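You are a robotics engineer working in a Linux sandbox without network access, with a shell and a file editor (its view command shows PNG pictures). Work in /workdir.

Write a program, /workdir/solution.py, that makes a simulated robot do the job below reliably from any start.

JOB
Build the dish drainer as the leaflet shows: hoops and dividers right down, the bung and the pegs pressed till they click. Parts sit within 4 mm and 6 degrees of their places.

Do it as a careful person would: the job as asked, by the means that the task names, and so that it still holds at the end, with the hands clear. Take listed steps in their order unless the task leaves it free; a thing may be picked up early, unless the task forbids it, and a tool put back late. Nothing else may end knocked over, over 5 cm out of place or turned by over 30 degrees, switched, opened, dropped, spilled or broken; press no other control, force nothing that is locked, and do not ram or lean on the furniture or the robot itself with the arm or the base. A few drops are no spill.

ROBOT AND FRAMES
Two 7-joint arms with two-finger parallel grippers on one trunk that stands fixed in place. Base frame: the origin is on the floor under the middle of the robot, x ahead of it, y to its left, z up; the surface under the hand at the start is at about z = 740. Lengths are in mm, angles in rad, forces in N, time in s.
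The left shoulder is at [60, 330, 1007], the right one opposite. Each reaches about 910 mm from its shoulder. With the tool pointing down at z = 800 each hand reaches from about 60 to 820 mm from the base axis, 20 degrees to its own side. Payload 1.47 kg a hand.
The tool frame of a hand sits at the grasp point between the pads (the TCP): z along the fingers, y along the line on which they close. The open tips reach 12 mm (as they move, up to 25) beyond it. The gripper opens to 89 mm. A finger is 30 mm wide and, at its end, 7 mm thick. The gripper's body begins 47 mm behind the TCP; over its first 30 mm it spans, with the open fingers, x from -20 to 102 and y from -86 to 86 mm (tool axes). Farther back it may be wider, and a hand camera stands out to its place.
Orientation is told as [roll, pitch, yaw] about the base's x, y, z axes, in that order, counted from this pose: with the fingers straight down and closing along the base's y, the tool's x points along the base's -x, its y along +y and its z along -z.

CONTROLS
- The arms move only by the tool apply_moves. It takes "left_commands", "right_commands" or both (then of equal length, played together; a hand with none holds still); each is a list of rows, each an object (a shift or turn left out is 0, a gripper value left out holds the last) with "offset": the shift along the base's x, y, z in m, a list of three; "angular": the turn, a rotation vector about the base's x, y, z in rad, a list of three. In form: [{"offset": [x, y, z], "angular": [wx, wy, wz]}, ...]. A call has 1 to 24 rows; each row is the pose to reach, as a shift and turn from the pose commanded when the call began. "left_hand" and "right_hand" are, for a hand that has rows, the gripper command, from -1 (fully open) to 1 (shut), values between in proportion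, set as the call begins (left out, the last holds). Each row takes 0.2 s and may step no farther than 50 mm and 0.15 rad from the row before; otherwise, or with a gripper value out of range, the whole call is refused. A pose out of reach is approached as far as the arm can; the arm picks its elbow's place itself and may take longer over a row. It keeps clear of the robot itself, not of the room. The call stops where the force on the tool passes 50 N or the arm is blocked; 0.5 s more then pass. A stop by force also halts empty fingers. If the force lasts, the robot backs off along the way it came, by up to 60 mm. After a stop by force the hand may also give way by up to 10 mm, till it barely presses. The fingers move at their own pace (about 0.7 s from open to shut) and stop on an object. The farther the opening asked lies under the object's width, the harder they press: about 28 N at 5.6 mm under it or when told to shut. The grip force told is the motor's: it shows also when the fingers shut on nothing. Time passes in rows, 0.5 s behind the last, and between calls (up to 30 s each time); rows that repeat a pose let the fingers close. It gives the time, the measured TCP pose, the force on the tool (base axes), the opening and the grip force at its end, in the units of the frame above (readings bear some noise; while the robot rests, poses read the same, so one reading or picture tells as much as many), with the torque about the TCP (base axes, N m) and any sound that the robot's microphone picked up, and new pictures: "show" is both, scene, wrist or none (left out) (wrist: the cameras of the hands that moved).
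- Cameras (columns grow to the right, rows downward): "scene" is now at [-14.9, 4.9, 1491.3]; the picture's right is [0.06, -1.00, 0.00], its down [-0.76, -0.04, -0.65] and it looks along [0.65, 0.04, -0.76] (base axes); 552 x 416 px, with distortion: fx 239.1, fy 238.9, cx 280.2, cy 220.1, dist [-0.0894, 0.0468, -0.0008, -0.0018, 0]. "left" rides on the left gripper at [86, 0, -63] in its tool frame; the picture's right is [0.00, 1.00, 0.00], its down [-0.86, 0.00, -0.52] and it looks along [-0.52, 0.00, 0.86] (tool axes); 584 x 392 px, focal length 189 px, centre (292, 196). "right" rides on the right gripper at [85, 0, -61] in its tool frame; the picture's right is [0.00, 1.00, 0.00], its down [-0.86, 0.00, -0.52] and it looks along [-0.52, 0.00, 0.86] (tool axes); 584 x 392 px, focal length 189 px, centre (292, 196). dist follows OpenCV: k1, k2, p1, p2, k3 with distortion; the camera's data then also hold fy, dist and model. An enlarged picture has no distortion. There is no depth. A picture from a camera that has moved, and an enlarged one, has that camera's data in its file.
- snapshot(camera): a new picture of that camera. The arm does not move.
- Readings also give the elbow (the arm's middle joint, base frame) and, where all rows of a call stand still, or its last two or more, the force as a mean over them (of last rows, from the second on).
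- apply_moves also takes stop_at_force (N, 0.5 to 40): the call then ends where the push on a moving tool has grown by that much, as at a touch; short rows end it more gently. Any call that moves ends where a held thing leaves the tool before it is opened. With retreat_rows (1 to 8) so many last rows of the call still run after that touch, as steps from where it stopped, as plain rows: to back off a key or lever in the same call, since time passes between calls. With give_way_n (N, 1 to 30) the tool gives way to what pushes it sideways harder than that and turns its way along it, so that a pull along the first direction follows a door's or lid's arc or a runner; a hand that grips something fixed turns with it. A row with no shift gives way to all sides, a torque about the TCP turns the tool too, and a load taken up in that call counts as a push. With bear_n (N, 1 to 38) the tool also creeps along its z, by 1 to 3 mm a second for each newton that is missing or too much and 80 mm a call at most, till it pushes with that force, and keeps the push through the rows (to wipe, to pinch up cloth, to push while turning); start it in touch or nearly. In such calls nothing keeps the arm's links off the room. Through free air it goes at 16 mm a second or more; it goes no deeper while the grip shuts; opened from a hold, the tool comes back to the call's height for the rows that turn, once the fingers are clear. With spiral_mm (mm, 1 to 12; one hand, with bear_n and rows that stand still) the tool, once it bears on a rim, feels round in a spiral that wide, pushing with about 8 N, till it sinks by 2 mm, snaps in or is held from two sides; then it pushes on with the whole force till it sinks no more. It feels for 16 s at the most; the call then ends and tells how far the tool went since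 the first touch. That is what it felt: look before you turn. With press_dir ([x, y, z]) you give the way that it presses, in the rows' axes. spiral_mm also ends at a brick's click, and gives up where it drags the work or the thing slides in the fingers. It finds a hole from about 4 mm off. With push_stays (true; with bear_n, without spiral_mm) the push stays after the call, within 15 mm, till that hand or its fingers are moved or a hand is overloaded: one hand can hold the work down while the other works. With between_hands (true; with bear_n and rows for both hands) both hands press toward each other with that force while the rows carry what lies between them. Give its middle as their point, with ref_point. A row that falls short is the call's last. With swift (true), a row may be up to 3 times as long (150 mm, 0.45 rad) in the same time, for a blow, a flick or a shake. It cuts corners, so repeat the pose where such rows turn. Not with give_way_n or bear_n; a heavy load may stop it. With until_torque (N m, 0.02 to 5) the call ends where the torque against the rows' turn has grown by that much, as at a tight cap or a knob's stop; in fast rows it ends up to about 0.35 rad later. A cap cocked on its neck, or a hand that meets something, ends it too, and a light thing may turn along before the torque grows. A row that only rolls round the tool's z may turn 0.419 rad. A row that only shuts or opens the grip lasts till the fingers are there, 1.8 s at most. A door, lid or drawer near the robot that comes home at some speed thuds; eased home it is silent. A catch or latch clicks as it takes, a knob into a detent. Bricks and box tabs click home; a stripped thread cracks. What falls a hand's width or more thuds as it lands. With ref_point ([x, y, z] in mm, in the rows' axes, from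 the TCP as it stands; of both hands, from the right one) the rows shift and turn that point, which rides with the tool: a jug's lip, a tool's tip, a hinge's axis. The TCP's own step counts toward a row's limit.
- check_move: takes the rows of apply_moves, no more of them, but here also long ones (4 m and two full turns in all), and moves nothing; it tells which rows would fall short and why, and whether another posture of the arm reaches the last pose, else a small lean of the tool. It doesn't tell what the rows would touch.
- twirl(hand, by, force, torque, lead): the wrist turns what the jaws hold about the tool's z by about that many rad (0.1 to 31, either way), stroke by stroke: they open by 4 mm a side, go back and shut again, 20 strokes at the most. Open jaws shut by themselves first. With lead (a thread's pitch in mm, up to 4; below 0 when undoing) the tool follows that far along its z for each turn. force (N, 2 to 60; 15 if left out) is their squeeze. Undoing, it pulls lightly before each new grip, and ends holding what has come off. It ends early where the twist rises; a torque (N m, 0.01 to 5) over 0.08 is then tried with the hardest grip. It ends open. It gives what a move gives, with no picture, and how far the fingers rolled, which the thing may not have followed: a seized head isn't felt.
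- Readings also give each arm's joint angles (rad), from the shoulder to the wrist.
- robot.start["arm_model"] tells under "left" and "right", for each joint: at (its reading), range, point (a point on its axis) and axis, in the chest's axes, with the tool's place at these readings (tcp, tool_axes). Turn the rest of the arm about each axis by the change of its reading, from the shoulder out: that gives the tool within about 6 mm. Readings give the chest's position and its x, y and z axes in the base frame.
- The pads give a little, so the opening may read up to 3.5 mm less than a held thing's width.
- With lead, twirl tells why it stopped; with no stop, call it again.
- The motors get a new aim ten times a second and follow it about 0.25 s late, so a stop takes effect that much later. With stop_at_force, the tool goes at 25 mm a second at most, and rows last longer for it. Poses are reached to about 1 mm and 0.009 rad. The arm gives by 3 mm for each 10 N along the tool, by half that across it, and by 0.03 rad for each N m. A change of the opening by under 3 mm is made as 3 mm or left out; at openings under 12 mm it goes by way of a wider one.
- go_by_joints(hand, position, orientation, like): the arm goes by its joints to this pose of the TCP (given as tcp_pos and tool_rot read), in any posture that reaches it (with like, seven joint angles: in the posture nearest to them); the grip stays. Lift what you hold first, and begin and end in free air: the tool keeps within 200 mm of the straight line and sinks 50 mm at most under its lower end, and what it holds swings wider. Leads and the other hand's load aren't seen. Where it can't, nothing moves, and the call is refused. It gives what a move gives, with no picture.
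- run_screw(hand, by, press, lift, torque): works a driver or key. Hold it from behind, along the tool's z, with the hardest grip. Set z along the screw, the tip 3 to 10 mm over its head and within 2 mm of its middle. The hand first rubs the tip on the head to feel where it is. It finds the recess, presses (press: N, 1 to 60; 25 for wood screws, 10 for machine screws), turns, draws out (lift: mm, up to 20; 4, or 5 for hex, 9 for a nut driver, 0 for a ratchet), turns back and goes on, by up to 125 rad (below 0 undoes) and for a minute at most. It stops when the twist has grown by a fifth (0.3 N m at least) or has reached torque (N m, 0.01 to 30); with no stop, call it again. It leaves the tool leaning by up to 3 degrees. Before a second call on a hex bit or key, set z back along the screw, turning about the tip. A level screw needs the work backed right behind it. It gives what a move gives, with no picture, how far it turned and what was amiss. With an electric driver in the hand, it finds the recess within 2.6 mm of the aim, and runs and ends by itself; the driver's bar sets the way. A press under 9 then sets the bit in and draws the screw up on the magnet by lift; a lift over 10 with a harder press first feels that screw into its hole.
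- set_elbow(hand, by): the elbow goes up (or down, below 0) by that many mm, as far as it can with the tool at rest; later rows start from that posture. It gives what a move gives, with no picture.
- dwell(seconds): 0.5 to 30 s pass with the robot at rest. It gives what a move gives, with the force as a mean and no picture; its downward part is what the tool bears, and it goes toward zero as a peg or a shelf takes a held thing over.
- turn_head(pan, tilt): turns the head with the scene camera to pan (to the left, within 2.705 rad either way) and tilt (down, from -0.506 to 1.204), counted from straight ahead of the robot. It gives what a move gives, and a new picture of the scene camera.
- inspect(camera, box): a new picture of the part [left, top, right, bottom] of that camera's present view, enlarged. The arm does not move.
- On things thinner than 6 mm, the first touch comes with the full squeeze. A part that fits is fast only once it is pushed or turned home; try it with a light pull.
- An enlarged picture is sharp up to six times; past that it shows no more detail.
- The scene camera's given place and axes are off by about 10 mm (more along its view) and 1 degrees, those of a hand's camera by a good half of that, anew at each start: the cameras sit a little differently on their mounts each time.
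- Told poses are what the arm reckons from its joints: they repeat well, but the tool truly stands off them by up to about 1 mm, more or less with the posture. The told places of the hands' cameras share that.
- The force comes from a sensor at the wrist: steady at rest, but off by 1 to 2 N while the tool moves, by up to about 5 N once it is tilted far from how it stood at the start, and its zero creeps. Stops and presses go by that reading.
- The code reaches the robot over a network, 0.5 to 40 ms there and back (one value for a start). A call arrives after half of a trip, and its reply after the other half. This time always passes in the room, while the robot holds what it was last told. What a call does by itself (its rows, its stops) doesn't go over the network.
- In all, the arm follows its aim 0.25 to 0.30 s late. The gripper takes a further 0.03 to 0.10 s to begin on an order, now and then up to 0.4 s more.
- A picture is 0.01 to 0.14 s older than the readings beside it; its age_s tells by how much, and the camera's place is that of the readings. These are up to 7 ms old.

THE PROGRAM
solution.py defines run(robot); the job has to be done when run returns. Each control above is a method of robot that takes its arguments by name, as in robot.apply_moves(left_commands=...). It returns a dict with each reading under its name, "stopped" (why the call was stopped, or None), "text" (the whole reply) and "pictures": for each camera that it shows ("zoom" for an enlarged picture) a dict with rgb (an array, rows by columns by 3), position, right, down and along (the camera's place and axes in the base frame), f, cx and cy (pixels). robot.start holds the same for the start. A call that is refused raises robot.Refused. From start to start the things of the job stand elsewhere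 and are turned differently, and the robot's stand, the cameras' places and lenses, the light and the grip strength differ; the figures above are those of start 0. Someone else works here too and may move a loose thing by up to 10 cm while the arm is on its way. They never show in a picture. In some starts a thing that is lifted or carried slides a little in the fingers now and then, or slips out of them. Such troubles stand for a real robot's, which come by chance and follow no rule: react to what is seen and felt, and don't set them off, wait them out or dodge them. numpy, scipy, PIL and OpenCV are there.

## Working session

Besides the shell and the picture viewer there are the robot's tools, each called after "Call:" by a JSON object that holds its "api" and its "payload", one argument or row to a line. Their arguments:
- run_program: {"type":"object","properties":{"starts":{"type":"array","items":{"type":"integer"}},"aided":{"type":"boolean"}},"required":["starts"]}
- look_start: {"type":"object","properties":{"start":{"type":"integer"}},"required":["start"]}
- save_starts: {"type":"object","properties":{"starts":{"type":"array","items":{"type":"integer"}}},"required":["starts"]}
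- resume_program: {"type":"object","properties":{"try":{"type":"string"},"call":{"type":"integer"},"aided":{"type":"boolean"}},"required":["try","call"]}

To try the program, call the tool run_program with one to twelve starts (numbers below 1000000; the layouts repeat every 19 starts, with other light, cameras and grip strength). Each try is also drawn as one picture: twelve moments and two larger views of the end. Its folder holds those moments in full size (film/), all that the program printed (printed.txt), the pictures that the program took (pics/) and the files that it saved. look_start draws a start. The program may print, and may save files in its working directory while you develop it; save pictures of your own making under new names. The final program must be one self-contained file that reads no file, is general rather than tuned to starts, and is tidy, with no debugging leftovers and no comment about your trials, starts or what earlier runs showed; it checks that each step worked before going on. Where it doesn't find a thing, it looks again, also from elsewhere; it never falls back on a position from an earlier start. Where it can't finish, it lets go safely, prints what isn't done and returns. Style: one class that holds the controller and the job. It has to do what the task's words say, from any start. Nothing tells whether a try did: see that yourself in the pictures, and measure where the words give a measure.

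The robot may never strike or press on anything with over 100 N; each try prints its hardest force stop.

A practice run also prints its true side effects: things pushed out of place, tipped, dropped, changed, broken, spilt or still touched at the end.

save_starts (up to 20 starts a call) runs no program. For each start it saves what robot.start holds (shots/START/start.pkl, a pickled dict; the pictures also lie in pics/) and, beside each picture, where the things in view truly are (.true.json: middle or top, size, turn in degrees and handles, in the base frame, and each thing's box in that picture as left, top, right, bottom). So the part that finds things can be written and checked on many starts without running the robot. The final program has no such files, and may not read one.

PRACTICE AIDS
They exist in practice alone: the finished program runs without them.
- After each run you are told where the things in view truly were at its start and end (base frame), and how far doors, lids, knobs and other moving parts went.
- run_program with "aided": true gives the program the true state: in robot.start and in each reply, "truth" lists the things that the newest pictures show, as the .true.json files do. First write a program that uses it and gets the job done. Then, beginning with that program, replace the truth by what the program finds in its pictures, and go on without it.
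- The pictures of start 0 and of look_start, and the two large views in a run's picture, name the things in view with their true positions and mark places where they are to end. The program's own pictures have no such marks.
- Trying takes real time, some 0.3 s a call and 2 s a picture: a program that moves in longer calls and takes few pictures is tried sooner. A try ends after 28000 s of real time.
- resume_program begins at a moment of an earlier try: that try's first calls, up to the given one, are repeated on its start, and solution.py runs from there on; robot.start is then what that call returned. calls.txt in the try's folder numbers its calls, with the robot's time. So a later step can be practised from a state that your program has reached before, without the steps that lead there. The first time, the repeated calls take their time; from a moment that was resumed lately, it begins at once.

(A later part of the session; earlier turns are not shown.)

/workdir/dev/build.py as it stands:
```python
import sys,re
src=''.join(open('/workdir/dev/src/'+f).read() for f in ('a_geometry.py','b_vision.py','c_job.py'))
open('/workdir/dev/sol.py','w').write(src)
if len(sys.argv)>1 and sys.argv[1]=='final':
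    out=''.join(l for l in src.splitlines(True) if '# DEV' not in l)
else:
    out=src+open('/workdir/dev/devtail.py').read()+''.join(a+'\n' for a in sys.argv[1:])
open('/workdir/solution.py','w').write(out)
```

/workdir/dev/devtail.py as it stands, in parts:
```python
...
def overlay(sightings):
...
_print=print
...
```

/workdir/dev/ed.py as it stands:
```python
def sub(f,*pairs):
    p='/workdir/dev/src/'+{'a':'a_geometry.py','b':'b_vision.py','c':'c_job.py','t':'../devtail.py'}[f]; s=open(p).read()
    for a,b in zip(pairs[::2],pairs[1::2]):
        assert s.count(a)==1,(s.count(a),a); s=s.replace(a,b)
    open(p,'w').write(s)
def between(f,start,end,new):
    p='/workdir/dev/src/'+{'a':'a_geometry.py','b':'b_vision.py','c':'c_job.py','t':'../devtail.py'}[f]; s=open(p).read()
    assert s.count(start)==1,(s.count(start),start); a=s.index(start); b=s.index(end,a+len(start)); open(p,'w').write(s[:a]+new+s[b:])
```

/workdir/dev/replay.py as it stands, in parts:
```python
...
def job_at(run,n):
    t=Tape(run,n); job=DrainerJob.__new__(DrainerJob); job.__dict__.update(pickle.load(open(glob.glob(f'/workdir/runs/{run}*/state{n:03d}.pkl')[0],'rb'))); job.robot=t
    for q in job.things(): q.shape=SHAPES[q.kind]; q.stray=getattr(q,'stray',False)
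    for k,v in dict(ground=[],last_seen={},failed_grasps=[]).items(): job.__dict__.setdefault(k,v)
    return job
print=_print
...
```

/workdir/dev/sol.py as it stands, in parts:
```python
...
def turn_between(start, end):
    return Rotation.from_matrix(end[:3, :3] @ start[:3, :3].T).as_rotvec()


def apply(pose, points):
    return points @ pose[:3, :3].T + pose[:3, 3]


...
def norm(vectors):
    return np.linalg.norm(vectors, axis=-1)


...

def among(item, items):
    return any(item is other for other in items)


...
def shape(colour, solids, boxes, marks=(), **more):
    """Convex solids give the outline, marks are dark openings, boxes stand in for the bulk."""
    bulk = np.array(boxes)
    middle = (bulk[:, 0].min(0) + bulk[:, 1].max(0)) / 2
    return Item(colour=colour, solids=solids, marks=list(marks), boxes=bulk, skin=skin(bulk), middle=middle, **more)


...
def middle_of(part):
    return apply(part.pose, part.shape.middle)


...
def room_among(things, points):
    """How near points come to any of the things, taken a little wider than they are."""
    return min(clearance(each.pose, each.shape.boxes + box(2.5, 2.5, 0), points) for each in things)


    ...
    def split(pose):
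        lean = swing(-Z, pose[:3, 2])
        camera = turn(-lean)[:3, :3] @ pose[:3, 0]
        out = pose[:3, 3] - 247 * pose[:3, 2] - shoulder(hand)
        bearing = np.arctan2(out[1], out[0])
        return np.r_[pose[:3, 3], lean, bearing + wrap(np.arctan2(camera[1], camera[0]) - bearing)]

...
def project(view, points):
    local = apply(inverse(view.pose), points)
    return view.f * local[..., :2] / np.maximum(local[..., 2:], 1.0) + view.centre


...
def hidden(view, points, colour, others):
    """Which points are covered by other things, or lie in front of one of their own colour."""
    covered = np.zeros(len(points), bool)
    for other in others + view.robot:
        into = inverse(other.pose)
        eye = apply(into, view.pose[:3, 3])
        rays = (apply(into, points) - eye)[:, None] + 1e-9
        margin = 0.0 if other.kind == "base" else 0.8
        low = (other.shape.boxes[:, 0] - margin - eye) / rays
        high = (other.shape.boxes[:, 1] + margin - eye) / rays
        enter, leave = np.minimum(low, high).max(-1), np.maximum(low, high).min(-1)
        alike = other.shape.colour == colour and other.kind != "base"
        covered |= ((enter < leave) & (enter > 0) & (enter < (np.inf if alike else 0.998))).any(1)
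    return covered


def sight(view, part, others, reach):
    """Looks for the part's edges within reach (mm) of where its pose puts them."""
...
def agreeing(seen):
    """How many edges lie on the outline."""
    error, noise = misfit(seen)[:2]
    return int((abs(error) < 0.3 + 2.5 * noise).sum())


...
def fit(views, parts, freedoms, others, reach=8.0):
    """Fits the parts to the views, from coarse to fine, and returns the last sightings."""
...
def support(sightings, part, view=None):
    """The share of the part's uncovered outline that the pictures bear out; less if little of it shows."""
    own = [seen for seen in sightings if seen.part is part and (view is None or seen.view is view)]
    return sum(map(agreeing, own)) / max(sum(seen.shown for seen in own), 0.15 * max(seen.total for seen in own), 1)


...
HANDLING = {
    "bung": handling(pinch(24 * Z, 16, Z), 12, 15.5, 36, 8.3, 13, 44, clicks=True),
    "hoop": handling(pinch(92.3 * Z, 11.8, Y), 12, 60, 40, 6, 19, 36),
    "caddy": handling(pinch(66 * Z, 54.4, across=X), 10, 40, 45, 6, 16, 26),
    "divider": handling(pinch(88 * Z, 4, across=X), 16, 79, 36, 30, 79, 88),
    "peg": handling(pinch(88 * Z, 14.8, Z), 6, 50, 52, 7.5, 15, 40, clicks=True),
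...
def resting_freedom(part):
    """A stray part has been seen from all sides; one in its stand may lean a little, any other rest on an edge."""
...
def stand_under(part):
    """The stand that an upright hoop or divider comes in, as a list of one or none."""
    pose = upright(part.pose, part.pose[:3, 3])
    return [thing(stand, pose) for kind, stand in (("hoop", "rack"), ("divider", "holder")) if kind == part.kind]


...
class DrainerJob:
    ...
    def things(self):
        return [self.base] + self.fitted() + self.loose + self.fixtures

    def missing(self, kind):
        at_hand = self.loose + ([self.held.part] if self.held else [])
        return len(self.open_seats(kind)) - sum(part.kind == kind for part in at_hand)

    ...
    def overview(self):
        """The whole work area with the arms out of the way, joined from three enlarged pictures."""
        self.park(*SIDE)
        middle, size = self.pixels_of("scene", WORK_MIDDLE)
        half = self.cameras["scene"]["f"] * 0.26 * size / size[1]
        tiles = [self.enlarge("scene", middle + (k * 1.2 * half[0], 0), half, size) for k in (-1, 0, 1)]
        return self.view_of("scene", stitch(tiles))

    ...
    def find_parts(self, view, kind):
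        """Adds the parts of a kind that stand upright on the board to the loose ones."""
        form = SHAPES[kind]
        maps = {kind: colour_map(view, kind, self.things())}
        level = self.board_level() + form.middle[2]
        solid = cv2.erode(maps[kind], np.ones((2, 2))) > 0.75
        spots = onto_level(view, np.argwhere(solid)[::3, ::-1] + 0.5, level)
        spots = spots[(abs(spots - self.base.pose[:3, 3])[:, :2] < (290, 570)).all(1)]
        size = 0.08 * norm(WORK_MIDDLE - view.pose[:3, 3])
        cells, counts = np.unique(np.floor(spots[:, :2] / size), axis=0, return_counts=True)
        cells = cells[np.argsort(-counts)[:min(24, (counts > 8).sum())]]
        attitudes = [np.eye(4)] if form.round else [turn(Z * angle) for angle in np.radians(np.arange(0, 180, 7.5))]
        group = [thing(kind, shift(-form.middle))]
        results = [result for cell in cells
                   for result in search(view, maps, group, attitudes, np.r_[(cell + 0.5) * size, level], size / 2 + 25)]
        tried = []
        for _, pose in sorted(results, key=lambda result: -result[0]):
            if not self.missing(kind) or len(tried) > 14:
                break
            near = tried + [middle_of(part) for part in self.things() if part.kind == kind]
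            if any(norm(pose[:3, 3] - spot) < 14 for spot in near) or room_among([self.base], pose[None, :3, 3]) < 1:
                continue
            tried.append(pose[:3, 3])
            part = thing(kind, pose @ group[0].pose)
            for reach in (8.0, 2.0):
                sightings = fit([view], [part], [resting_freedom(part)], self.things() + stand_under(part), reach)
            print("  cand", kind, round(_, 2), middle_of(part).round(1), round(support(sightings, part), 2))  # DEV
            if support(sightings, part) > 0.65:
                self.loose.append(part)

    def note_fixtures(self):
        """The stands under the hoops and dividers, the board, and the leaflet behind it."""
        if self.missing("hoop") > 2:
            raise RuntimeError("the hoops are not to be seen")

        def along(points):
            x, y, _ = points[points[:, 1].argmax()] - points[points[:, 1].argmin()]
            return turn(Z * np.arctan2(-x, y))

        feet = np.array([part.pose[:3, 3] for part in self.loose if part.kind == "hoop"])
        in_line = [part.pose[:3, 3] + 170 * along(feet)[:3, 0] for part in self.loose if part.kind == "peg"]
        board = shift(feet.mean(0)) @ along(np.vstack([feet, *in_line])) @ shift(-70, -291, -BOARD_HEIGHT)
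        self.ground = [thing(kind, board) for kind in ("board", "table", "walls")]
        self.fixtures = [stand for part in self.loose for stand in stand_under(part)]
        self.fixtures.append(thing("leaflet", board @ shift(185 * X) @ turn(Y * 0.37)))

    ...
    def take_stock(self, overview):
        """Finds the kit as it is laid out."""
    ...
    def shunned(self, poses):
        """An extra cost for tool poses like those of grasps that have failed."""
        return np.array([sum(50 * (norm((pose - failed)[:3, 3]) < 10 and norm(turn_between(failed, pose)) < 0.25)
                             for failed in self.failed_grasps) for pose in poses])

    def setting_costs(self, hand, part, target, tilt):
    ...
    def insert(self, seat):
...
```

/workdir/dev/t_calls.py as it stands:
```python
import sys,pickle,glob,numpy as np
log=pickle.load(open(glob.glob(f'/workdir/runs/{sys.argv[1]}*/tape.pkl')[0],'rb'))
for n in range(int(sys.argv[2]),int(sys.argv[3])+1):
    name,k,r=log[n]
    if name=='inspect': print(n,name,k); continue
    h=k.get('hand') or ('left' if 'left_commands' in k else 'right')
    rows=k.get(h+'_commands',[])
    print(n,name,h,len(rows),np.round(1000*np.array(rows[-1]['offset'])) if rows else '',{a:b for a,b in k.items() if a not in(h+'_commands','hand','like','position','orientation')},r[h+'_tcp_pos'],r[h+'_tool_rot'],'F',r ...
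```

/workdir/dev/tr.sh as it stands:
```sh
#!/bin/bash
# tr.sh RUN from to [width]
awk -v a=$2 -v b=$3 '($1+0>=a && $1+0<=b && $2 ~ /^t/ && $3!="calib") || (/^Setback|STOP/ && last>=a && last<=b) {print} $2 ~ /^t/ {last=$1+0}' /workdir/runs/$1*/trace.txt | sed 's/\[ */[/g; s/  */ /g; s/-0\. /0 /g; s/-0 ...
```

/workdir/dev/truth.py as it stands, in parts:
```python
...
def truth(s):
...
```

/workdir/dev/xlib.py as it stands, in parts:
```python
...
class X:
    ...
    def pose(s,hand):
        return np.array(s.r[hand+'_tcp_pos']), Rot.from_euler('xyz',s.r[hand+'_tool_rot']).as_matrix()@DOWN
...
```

```bash
cd /workdir/dev; bash tr.sh 031_start60 92 400 210 | grep -v -E " (line|press|down) "; python3 t_calls.py 031_start60 100 108 | cut -c1-220
```

```text
95 t135 aim l:hoo 115/130 l:bas 204/205 s:hoo 102/102 s:bas 248/248 [-0.1 -0.1 0.1][0 0 0] [-0.2 -0.1 0.2] miss [-3.8 0.1 0.7] [0.2 3.1 0.1]
103 t146 check l:hoo 149/156 l:bas 203/203 s:hoo 146/146 s:bas 223/223 miss [0.5 0.4 -0.7] [-0.3 0 0.1]
103 t146 plan hoop left tilt 0 cost 18 q4 1.76 q7 -0.1
107 t151 look l:hoo 141/152 s:hoo 175/180 at [626.1 420.7 800.8] d [0.5 0 -0.1] up [0. 0 100.]
110 t155 grip p [625.7 420.9 855.6] F [0. 0.3 0.2] gap 11.5 g 27.6 
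115 t163 aim l:hoo 112/126 l:bas 131/134 s:hoo 104/104 s:bas 215/215 [-0.1 0.2 -0.1][0. 0 0] [-0.2 -0.2 0.3] miss [-1.3 0.1 0.6] [-0.2 0 0. ]
123 t174 check l:hoo 145/155 l:bas 122/122 s:hoo 130/130 s:bas 185/185 miss [0.5 0.7 -0.6] [-0.2 -0.1 -0.1]
123 t174 plan hoop left tilt 38 cost 113 q4 0.98 q7 -0.9 <lambda> pinch [0. -45. 36.] w 11.8 overlap 12.0
128 t202 look l:hoo 70/70 s:hoo 41/41 at [631. 337. 800.8] d [-0.6 2.1 -0.1] up [0 6. 100.]
Setback: the fingers can't take the hoop this way.
137 t213 locate
151 t239 stray l:hoo 122/128 l:hoo 96/103 l:hoo 127/153 s:hoo 119/119 at [630.5 334.3 800.5] d [21.9 38.3 28.5] up [0 0 100.] foot 751.3
151 t239 survey base [571.1 39.3 774. ] -86.2 cad[749 -249 791] n9
151 t239 plan hoop left tilt 14 cost 124 q4 1.14 q7 -0.4 <lambda> pinch [0. 45. 52.] w 11.8 overlap 12.0
156 t267 look l:hoo 99/99 s:hoo 114/114 at [630.7 334.3 800.9] d [0.3 0. 0.4] up [0 0 100.] foot 751.8
159 t271 grip p [682.6 336.1 830.1] F [-0.1 2.9 0.6] gap 14.0 g 27.6 
Setback: the fingers can't take the hoop this way.
166 t279 locate
180 t305 stray l:hoo 121/127 l:hoo 97/103 l:hoo 127/152 s:hoo 120/120 at [630.8 334.6 800.6] d [21.7 38.5 28.6] up [0. 0 100.] foot 751.6
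180 t305 survey base [571.1 39.2 774. ] -86.2 cad[749 -249 791] n9
Setback: no hand could take a hoop as it lay.
183 t305 locate
196 t361 stray l:hoo 123/128 l:hoo 97/104 l:hoo 130/151 s:hoo 120/120 at [631. 334.5 800.5] d [22.5 37.6 28.5] up [0 0. 100.] foot 751.4
196 t361 survey base [571.1 39.2 774. ] -86.2 cad[749 -249 791] n9
196 t361 plan hoop left tilt 14 cost 115 q4 1.10 q7 -0.3 <lambda> pinch [0. 45. 52.] w 11.8 overlap 12.0
201 t387 look l:hoo 93/93 s:hoo 122/122 at [630.7 334.8 800.6] d [-0.3 0.3 0.1] up [0 0. 100.] foot 751.6
204 t392 grip p [682.3 338. 830.9] F [0.1 3.1 0.4] gap 13.6 g 28.2 
Setback: the fingers can't take the hoop this way.
211 t399 locate
225 t425 stray l:hoo 120/126 l:hoo 96/104 l:hoo 127/153 s:hoo 120/120 at [631. 334.5 800.5] d [22.6 38.6 28.4] up [-1. 0. 100.] foot 751.1
225 t425 survey base [571.2 39.2 774. ] -86.2 cad[749 -249 791] n9
225 t425 plan hoop left tilt 38 cost 115 q4 1.02 q7 -0.9 <lambda> pinch [0. 45. 36.] w 11.8 overlap 12.0
230 t453 look l:hoo 69/69 s:hoo 37/37 at [630.7 336.9 800.8] d [-0.3 2.4 0.3] up [0 6. 100.] foot 751.6
Setback: the fingers can't take the hoop this way.
239 t463 locate
253 t489 stray l:hoo 120/128 l:hoo 95/103 l:hoo 131/152 s:hoo 123/123 at [630.5 334.4 800.6] d [21.3 37.7 28.6] up [0 0 100.] foot 751.5
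253 t489 survey base [571. 39.2 774. ] -86.2 cad[749 -249 791] n9
Setback: no hand could take a hoop as it lay.
256 t489 locate
269 t544 stray l:hoo 123/129 l:hoo 97/104 l:hoo 127/152 s:hoo 124/124 at [630.5 334.4 800.5] d [21.4 38.2 28.5] up [0. 0 100.] foot 751.5
269 t544 survey base [571.1 39.2 774. ] -86.2 cad[749 -249 791] n9
269 t544 plan hoop left tilt 14 cost 112 q4 1.11 q7 -0.3 <lambda> pinch [0. 45. 52.] w 11.8 overlap 12.0
274 t570 look l:hoo 94/95 s:hoo 127/127 at [630.3 334.5 800.5] d [-0.2 0.2 0. ] up [0. 0 100.] foot 751.4
277 t574 grip p [682. 337.5 829.8] F [-0.2 3.2 0.3] gap 13.6 g 27.7 
Setback: the fingers can't take the hoop this way.
284 t581 locate
298 t607 stray l:hoo 123/129 l:hoo 97/104 l:hoo 130/152 s:hoo 121/121 at [630.8 334.3 800.6] d [21.9 37.8 28.5] up [0 0. 100.] foot 751.5
298 t607 survey base [571.1 39.2 774. ] -86.2 cad[749 -249 791] n9
298 t607 plan hoop left tilt 28 cost 116 q4 0.98 q7 -0.8 <lambda> pinch [0. 45. 22.] w 11.8 overlap 4.5
303 t636 look l:hoo 107/107 s:hoo 110/110 at [630.8 334.7 800.7] d [0. 0.4 0.1] up [0 0. 100.] foot 751.6
307 t641 grip p [683.1 324. 805. ] F [1.1 1.8 1.3] gap 11.9 g 27.8 
316 t658 aim r:hoo 144/147 s:hoo 253/257 [0.6 1.3 1.8] miss [1.2 0.3 1.4] [-0.2 -0.6 0.3]
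319 t663 grip p [342.1 -12.4 934.2] F [0.4 -0.5 -0.5] gap 11.9 g 27.8 
328 t680 aim r:hoo 70/70 r:bas 24/24 s:hoo 51/51 s:bas 147/147 [0.1 -0.2 0. ][0. 0. 0.] [0.2 0.1 0.1] miss [0.1 0. 0.6] [-0.4 0.3 -0.2]
338 t692 check r:hoo 165/180 r:bas 25/25 s:hoo 62/62 s:bas 127/127 miss [0.7 -0.4 -1.4] [0.3 -0.2 -0.2]
338 t692 plan hoop left tilt 1 cost 16 q4 1.75 q7 0.5
345 t702 look l:hoo 33/146 s:hoo 46/147 at [628.2 353.4 801. ] d [-6.6 -5.5 0.2] up [-6. 9. 99.]
Setback: the hoop is not where it was.
350 t707 locate
364 t733 stray l:hoo 143/155 l:hoo 198/211 l:hoo 167/201 s:hoo 200/223 at [628.1 377.9 800.4] d [28.4 14.5 28.4] up [0. 0. 100.] foot 751.4
364 t733 survey base [571.1 39.2 774.1] -86.2 cad[749 -249 791] n8
364 t733 plan hoop left tilt 0 cost 16 q4 1.77 q7 -0.0
369 t741 look l:hoo 143/153 s:hoo 173/199 at [628. 377.9 800.3] d [-0.1 -0.1 -0.1] up [0 0 100.] foot 751.3
372 t745 grip p [627.9 377.8 855. ] F [0.1 0.3 0.3] gap 11.5 g 27.6 
377 t750 aim l:hoo 110/128 l:bas 17/20 s:hoo 138/138 s:bas 144/151 [0.2 -0.2 0.1][0. 0. 0] [0.1 0 0.2] miss [-0.4 0.1 0 ] [-0.1 0. 0. ]
387 t762 check l:hoo 145/156 l:bas 7/7 s:hoo 135/140 s:bas 116/116 miss [0.2 0.3 -0.6] [-0.2 -0.1 0.5]
387 t762 plan caddy right tilt 0 cost 13 q4 1.01 q7 1.4
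394 t774 look r:cad 216/231 s:cad 253/254 at [749.5 -247.5 791.2] d [0.6 1.2 -0.2] up [-1. -1. 100.]
397 t779 grip p [749.5 -248.1 827.3] F [0.3 -0.3 -0.3] gap 55.3 g 27.3 
100 apply_moves left 1 [0. 0. 0.] {'left_hand': 0.4876404494382023} [614.4, 59.1, 862.3] [0.005, -0.051, -3.072] F [-0.1, 0.5, -0.1] gap 22.4  
101 apply_moves left 1 [ 0.  0. 40.] {} [614.2, 59.5, 901.9] [0.005, -0.051, -3.072] F [-0.5, 0.3, -0.3] gap 22.4  
102 inspect {'camera': 'left', 'box': [149, 98, 430, 286]}
103 inspect {'camera': 'scene', 'box': [223, 183, 317, 254]}
104 apply_moves left 1 [0. 0. 0.] {'left_hand': 0.2853932584269663} [614.5, 59.5, 902.4] [0.005, -0.051, -3.072] F [-0.5, 0.3, 0.1] gap 31.1  
105 apply_moves left 13 [ 11. 361.  -6.] {} [625.0, 420.2, 896.0] [0.0, 0.0, -3.073] F [-0.1, 0.3, 0.1] gap 31.1  
106 inspect {'camera': 'left', 'box': [151, 103, 424, 286]}
107 inspect {'camera': 'scene', 'box': [111, 171, 203, 240]}
108 apply_moves left 1 [  1.   0. -12.] {} [626.6, 420.1, 884.4] [-0.01, 0.0, -3.073] F [-0.1, 0.3, 0.2] gap 31.1  
```

View /workdir/runs/031_start60/film.png

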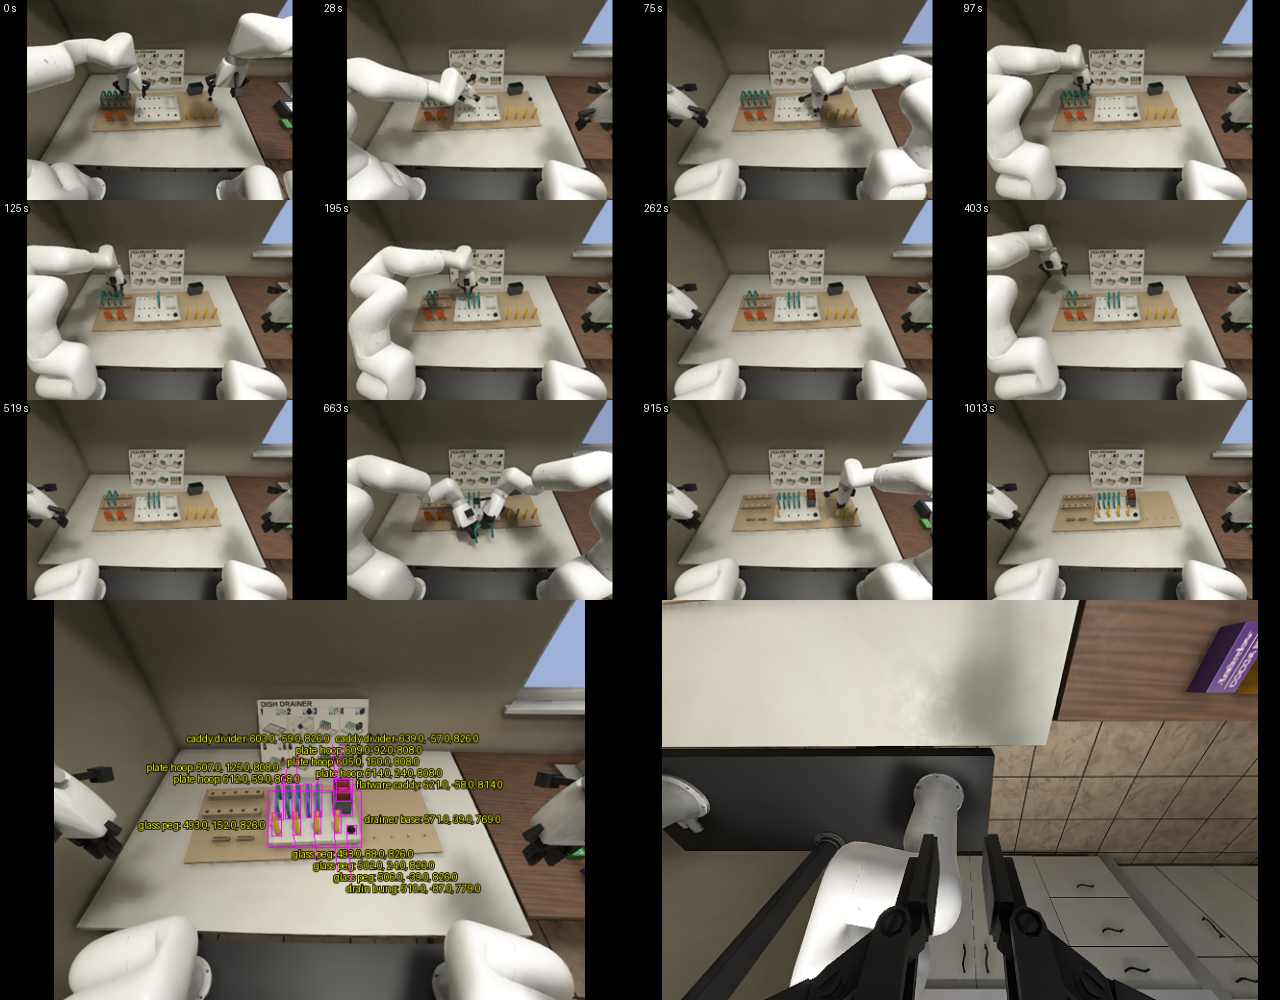

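```bash
cd /workdir/dev; grep "cand hoop" ../runs/031_start60/trace.txt; python3 - <<'E'
exec(open('/workdir/dev/replay.py').read().split("if __name__")[0])
j=job_at('031_start60',31); t=j.robot; t.n=28; t.verbose=0
j.park=lambda *a:None
v=j.overview()
H=[p for p in j.loose if p.kind=='hoop']
for p in H: print(middle_of(p),np.degrees(np.arctan2(p.pose[1,0],p.pose[0,0])).round(1))
S=[sight(v,p,j.things(),1.0) for p in H]; print([(agreeing(s),s.shown,s.total) for s in S])
im=overlay(S); c=project(v,np.mean([middle_of(p) for p in H],0)).astype(int)
cv2.imwrite('/tmp/m.jpg',cv2.resize(im[max(c[1]-90,0):c[1]+90,max(c[0]-150,0):c[0]+150],None,fx=4,fy=4,interpolation=cv2.INTER_CUBIC))
E
```

```text
  cand hoop 0.53 [634.4 291.9 800.9] 0.99
  cand hoop 0.49 [625.6 420.7 800.9] 0.97
  cand hoop 0.49 [631.6 334.9 800.9] 0.98
  cand hoop 0.48 [637.2 249.1 800.9] 1.0
  cand hoop 0.48 [617.7 379.8 800.9] 0.48
  cand hoop 0.47 [634.8 358.8 800.8] 0.67
[634.4 291.9 800.9] 93.9
[625.6 420.7 800.9] 93.8
[631.6 334.9 800.9] 93.8
[637.2 249.1 800.9] 93.8
[634.8 358.8 800.8] 120.0
[(111, 112, 151), (130, 134, 165), (78, 79, 156), (118, 118, 148), (51, 76, 145)]
```

View /tmp/m.jpg

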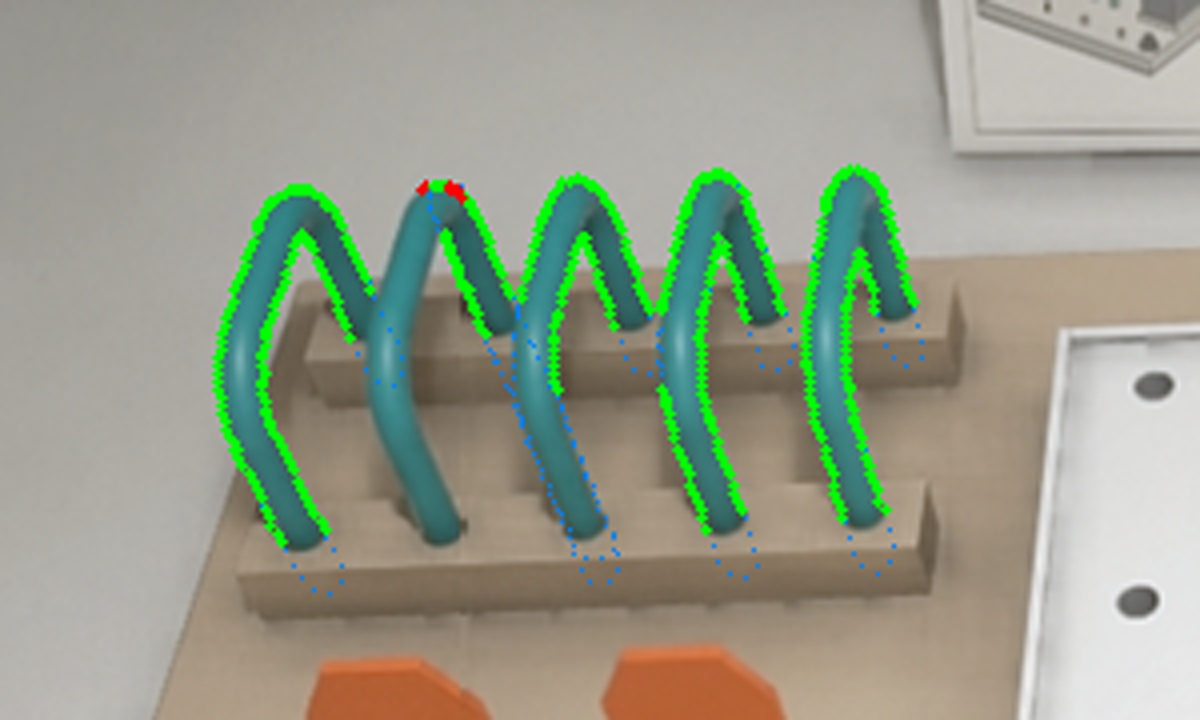

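```bash
cd /workdir/dev; cat truth.py; python3 - <<'E'
from ed import *
between('c','''        tried = []
        for _, pose in sorted(results''','    def note_fixtures','''        poses = [pose @ group[0].pose for _, pose in sorted(results, key=lambda result: -result[0])]
        for least in (0.88, 0.65):
            self.confirm(view, kind, poses, least)

    def confirm(self, view, kind, poses, least):
        """Fits a part at each pose in turn, and keeps it if that much of its outline is borne out."""
        def clashes(part):
            known = [each for each in self.things() if each.kind in (kind, "base")]
            return room_among(known, apply(part.pose, part.shape.boxes.mean(1))) < 6

        tried = []
        for part in (thing(kind, pose) for pose in poses):
            if not self.missing(kind) or len(tried) > 14:
                return
            if clashes(part) or any(alike(part.pose, other, 14) for other in tried):
                continue
            tried.append(part.pose)
            for reach in (8.0, 2.0):
                sightings = fit([view], [part], [resting_freedom(part)], self.things() + stand_under(part), reach)
            print("  cand", kind, least, middle_of(part).round(1), round(support(sightings, part), 2))  # DEV
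            if support(sightings, part) > least and not clashes(part):
                self.loose.append(part)

''')
sub('a','''def among(item''','''def alike(pose, other, distance):
    return norm((pose - other)[:3, 3]) < distance and norm(turn_between(pose, other)) < 0.2


def among(item''')
sub('c','''        return np.array([sum(50 * (norm((pose - failed)[:3, 3]) < 10 and norm(turn_between(failed, pose)) < 0.25)
                             for failed in self.failed_grasps) for pose in poses])
''','''        return np.array([sum(50 * alike(pose, failed, 10) for failed in self.failed_grasps) for pose in poses])
''')
sub('a','norm(turn_between(pose, other)) < 0.2\n','norm(turn_between(pose, other)) < 0.25\n')
sub('b','''        alike = other.shape.colour == colour and other.kind != "base"
        covered |= ((enter < leave) & (enter > 0) & (enter < (np.inf if alike else 0.998))).any(1)''','''        same_colour = other.shape.colour == colour and other.kind != "base"
        covered |= ((enter < leave) & (enter > 0) & (enter < (np.inf if same_colour else 0.998))).any(1)''')
E
cat > t_stock.py <<'E'
# t_stock.py [RUNPREFIX..]: replays the first survey's overview
exec(open('/workdir/dev/replay.py').read().split("if __name__")[0])
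sys.path.insert(0,'/workdir/dev'); from truth import truth
verbose='-v' in sys.argv
for d in sorted(sum([glob.glob(f'/workdir/runs/{p}*') for p in sys.argv[1:] if p!='-v'],[])):
    run=os.path.basename(d)
    if not os.path.exists(d+'/state031.pkl') or not os.path.exists(d+'/tape.pkl'): continue
    j=job_at(run,31); t=j.robot; t.n=28; t.verbose=0; j.park=lambda *a:None; j.fixtures=[]; j.loose=[]
    if t.log[29][0]!='inspect': continue
    v=j.overview(); j.wide_views=lambda o:[o]; C=[]
    print=lambda *a:C.append(a); t0=time.time()
    try: j.take_stock(v)
    except RuntimeError as e: _print(e)
    T=truth(int(run.split('start')[1])%19)
    err={k:[round(float(min(norm(middle_of(q)-x['centre']) for x in T[k]))) if k in T and T[k] else -1 for q in j.loose if q.kind==k] for k in HANDLING}
    bad=len(j.loose)<13 or max(max(e,default=0) for e in err.values())>5
    low={k:min([c[4] for c in C if c[1]==k and c[4]>c[2]],default=0) for k in HANDLING}
    _print(run,len(j.loose),len(C),f'{time.time()-t0:.0f}s',*low.values(),err if bad else '')
    if verbose:
        for c in C: _print(*c)
E
python3 build.py; python3 t_stock.py 016 020 021 022 023 027 031
```

```text
import json,numpy as np
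NM={'drainer base':'base','plate hoop':'hoop','flatware caddy':'caddy','caddy divider':'divider','glass peg':'peg','drain bung':'bung','beige kit board':'board'}
def truth(s):
    T={}
    for c in ['scene','left','right']:
        for t in json.load(open(f'/workdir/shots/{s}/pics/000_{c}.true.json'))['things']:
            if t['name'].endswith('kit board'): t['name']='beige kit board'
            if t['name'] in NM: T[(t['name'],tuple(t['centre']))]=t
    out={}
    for t in T.values(): out.setdefault(NM[t['name']],[]).append(t)
    return out
016_start38 13 27 2s 0.86 0.92 0.99 1.0 1.0 
016_start39 13 28 2s 0.77 0.96 0.99 1.0 1.0 
016_start40 13 27 1s 0.76 0.95 0.95 1.0 1.0 {'bung': [4], 'hoop': [1, 1, 1, 1, 1], 'caddy': [6], 'divider': [1, 1], 'peg': [1, 2, 2, 2]}
016_start41 13 14 1s 0.97 0.97 1.0 1.0 1.0 
016_start43 13 21 1s 0.75 0.97 0.98 1.0 1.0 
016_start44 13 38 2s 0.75 0.92 0.87 1.0 1.0 
016_start45 13 13 1s 0.92 0.97 0.99 1.0 1.0 
016_start46 13 28 2s 0.83 0.98 0.93 1.0 1.0 {'bung': [1], 'hoop': [1, 2, 1, 1, 1], 'caddy': [6], 'divider': [1, 1], 'peg': [1, 1, 2, 1]}
020_start43 13 23 1s 0.72 0.97 0.98 1.0 1.0 
020_start46 13 28 2s 0.83 0.99 0.93 1.0 1.0 {'bung': [1], 'hoop': [1, 2, 1, 1, 2], 'caddy': [7], 'divider': [1, 1], 'peg': [1, 2, 1, 1]}
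021_start38 13 25 2s 0.86 0.92 0.99 1.0 1.0 
021_start39 13 28 2s 0.77 0.96 0.99 1.0 1.0 
021_start40 13 26 1s 0.79 0.95 0.95 1.0 1.0 {'bung': [3], 'hoop': [1, 1, 1, 1, 1], 'caddy': [6], 'divider': [1, 1], 'peg': [2, 1, 1, 1]}
021_start41 13 14 1s 0.95 0.97 1.0 1.0 1.0 
022_start47 13 22 1s 0.9 0.96 0.97 0.98 1.0 {'bung': [786], 'hoop': [1, 2, 1, 1, 2], 'caddy': [4], 'divider': [2, 1], 'peg': [1, 1, 1, 1]}
022_start48 13 23 1s 0.84 0.93 0.99 1.0 1.0 
022_start49 13 27 2s 0.77 0.91 0.99 1.0 1.0 
022_start50 13 13 1s 0.94 0.98 0.91 1.0 1.0 
023_start48 13 23 1s 0.84 0.93 0.99 1.0 1.0 
023_start49 13 27 1s 0.8 0.91 0.99 1.0 1.0 
023_start51 13 26 2s 0.84 0.95 0.97 0.98 1.0 
027_start53 13 27 2s 0.83 0.97 0.95 0.98 1.0 
027_start54 13 13 1s 0.92 0.97 0.99 1.0 1.0 
027_start55 13 25 2s 0.79 0.93 0.91 0.98 1.0 
027_start56 12 42 2s 0 0.96 0.93 1.0 1.0 {'bung': [], 'hoop': [2, 2, 2, 2, 2], 'caddy': [3], 'divider': [1, 1], 'peg': [1, 1, 1, 1]}
027_start70 13 28 2s 0.76 0.95 0.97 1.0 1.0 
027_start71 13 13 1s 0.94 0.98 1.0 0.98 1.0 
031_start57 13 27 2s 0.86 0.94 0.98 1.0 1.0 
031_start58 13 20 2s 1.0 0.95 1.0 1.0 1.0 {'bung': [709], 'hoop': [2, 1, 1, 1, 1], 'caddy': [6], 'divider': [0, 1], 'peg': [0, 1, 1, 1]}
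031_start59 13 25 1s 0.84 0.95 0.95 1.0 1.0 {'bung': [1], 'hoop': [2, 2, 2, 2, 2], 'caddy': [7], 'divider': [0, 1], 'peg': [1, 1, 1, 1]}
031_start60 13 14 1s 0.92 0.97 1.0 1.0 1.0 
031_start61 13 13 1s 0.89 0.97 0.98 1.0 1.0 
031_start62 13 22 1s 0.77 0.96 1.0 1.0 1.0 
031_start63 13 29 2s 0.92 0.92 0.86 0.98 1.0 {'bung': [1], 'hoop': [1, 1, 1, 1, 1], 'caddy': [6], 'divider': [1, 1], 'peg': [1, 1, 1, 1]}
031_start64 13 13 1s 1.0 0.97 0.99 1.0 1.0 
031_start65 13 13 1s 0.94 0.97 0.92 1.0 1.0 {'bung': [2], 'hoop': [1, 1, 1, 1, 1], 'caddy': [8], 'divider': [1, 1], 'peg': [1, 1, 1, 1]}
031_start66 13 24 1s 0.77 0.95 0.99 1.0 1.0 
031_start67 13 28 2s 0.8 0.94 1.0 1.0 1.0 
031_start68 13 28 2s 0.68 0.92 0.99 1.0 1.0 
```

```bash
cd /workdir/dev; wc -l src/*.py; grep -n "def confirm" -A45 src/*.py; cat t_stock.py
```

```text
  290 src/a_geometry.py
  359 src/b_vision.py
 1246 src/c_job.py
 1895 total
src/c_job.py:537:    def confirm(self, view, kind, poses, least):
src/c_job.py-538-        """Fits a part at each pose in turn, and keeps it if that much of its outline is borne out."""
src/c_job.py-539-        def clashes(part):
src/c_job.py-540-            known = [each for each in self.things() if each.kind in (kind, "base")]
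src/c_job.py-541-            return room_among(known, apply(part.pose, part.shape.boxes.mean(1))) < 6
src/c_job.py-542-
src/c_job.py-543-        tried = []
src/c_job.py-544-        for part in (thing(kind, pose) for pose in poses):
src/c_job.py-545-            if not self.missing(kind) or len(tried) > 14:
src/c_job.py-546-                return
src/c_job.py-547-            if clashes(part) or any(alike(part.pose, other, 14) for other in tried):
src/c_job.py-548-                continue
src/c_job.py-549-            tried.append(part.pose)
src/c_job.py-550-            for reach in (8.0, 2.0):
src/c_job.py-551-                sightings = fit([view], [part], [resting_freedom(part)], self.things() + stand_under(part), reach)
src/c_job.py-552-            print("  cand", kind, least, middle_of(part).round(1), round(support(sightings, part), 2))  # DEV
src/c_job.py-553-            if support(sightings, part) > least and not clashes(part):
src/c_job.py-554-                self.loose.append(part)
src/c_job.py-555-
src/c_job.py-556-    def note_fixtures(self):
src/c_job.py-557-        """The stands under the hoops and dividers, the board, and the leaflet behind it."""
src/c_job.py-558-        if self.missing("hoop") > 2:
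src/c_job.py-559-            raise RuntimeError("the hoops are not to be seen")
src/c_job.py-560-
src/c_job.py-561-        def along(points):
src/c_job.py-562-            x, y, _ = points[points[:, 1].argmax()] - points[points[:, 1].argmin()]
src/c_job.py-563-            return turn(Z * np.arctan2(-x, y))
src/c_job.py-564-
src/c_job.py-565-        feet = np.array([part.pose[:3, 3] for part in self.loose if part.kind == "hoop"])
src/c_job.py-566-        in_line = [part.pose[:3, 3] + 170 * along(feet)[:3, 0] for part in self.loose if part.kind == "peg"]
src/c_job.py-567-        board = shift(feet.mean(0)) @ along(np.vstack([feet, *in_line])) @ shift(-70, -291, -BOARD_HEIGHT)
src/c_job.py-568-        self.ground = [thing(kind, board) for kind in ("board", "table", "walls")]
src/c_job.py-569-        self.fixtures = [stand for part in self.loose for stand in stand_under(part)]
src/c_job.py-570-        self.fixtures.append(thing("leaflet", board @ shift(185 * X) @ turn(Y * 0.37)))
src/c_job.py-571-
src/c_job.py-572-    def still_there(self, view, part):
src/c_job.py-573-        twin = thing(part.kind, part.pose, part.stray)
src/c_job.py-574-        seen, = fit([view], [twin], [resting_freedom(twin)], without(self.things(), part), 5.0)
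src/c_job.py-575-        out_of_sight = seen.shown < 0.15 * seen.total
src/c_job.py-576-        return out_of_sight or support([seen], twin) > 0.55 and norm(middle_of(twin) - middle_of(part)) < 8
src/c_job.py-577-
src/c_job.py-578-    def traces_of(self, view, kind):
src/c_job.py-579-        """Places over the table where the view shows a kind's colour and no known thing accounts for it."""
src/c_job.py-580-        colours, least = colour_map(view, kind, self.things()), 2
src/c_job.py-581-        if SHAPES[kind].colour == "dark":
src/c_job.py-582-            # Shadows are paler than a dark part, or else narrow.
# t_stock.py [RUNPREFIX..]: replays the first survey's overview
exec(open('/workdir/dev/replay.py').read().split("if __name__")[0])
sys.path.insert(0,'/workdir/dev'); from truth import truth
verbose='-v' in sys.argv
for d in sorted(sum([glob.glob(f'/workdir/runs/{p}*') for p in sys.argv[1:] if p!='-v'],[])):
    run=os.path.basename(d)
    if not os.path.exists(d+'/state031.pkl') or not os.path.exists(d+'/tape.pkl'): continue
    j=job_at(run,31); t=j.robot; t.n=28; t.verbose=0; j.park=lambda *a:None; j.fixtures=[]; j.loose=[]
    if t.log[29][0]!='inspect': continue
    v=j.overview(); j.wide_views=lambda o:[o]; C=[]
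    print=lambda *a:C.append(a); t0=time.time()
    try: j.take_stock(v)
    except RuntimeError as e: _print(e)
    T=truth(int(run.split('start')[1])%19)
    err={k:[round(float(min(norm(middle_of(q)-x['centre']) for x in T[k]))) if k in T and T[k] else -1 for q in j.loose if q.kind==k] for k in HANDLING}
    bad=len(j.loose)<13 or max(max(e,default=0) for e in err.values())>5
    low={k:min([c[4] for c in C if c[1]==k and c[4]>c[2]],default=0) for k in HANDLING}
    _print(run,len(j.loose),len(C),f'{time.time()-t0:.0f}s',*low.values(),err if bad else '')
    if verbose:
        for c in C: _print(*c)
```

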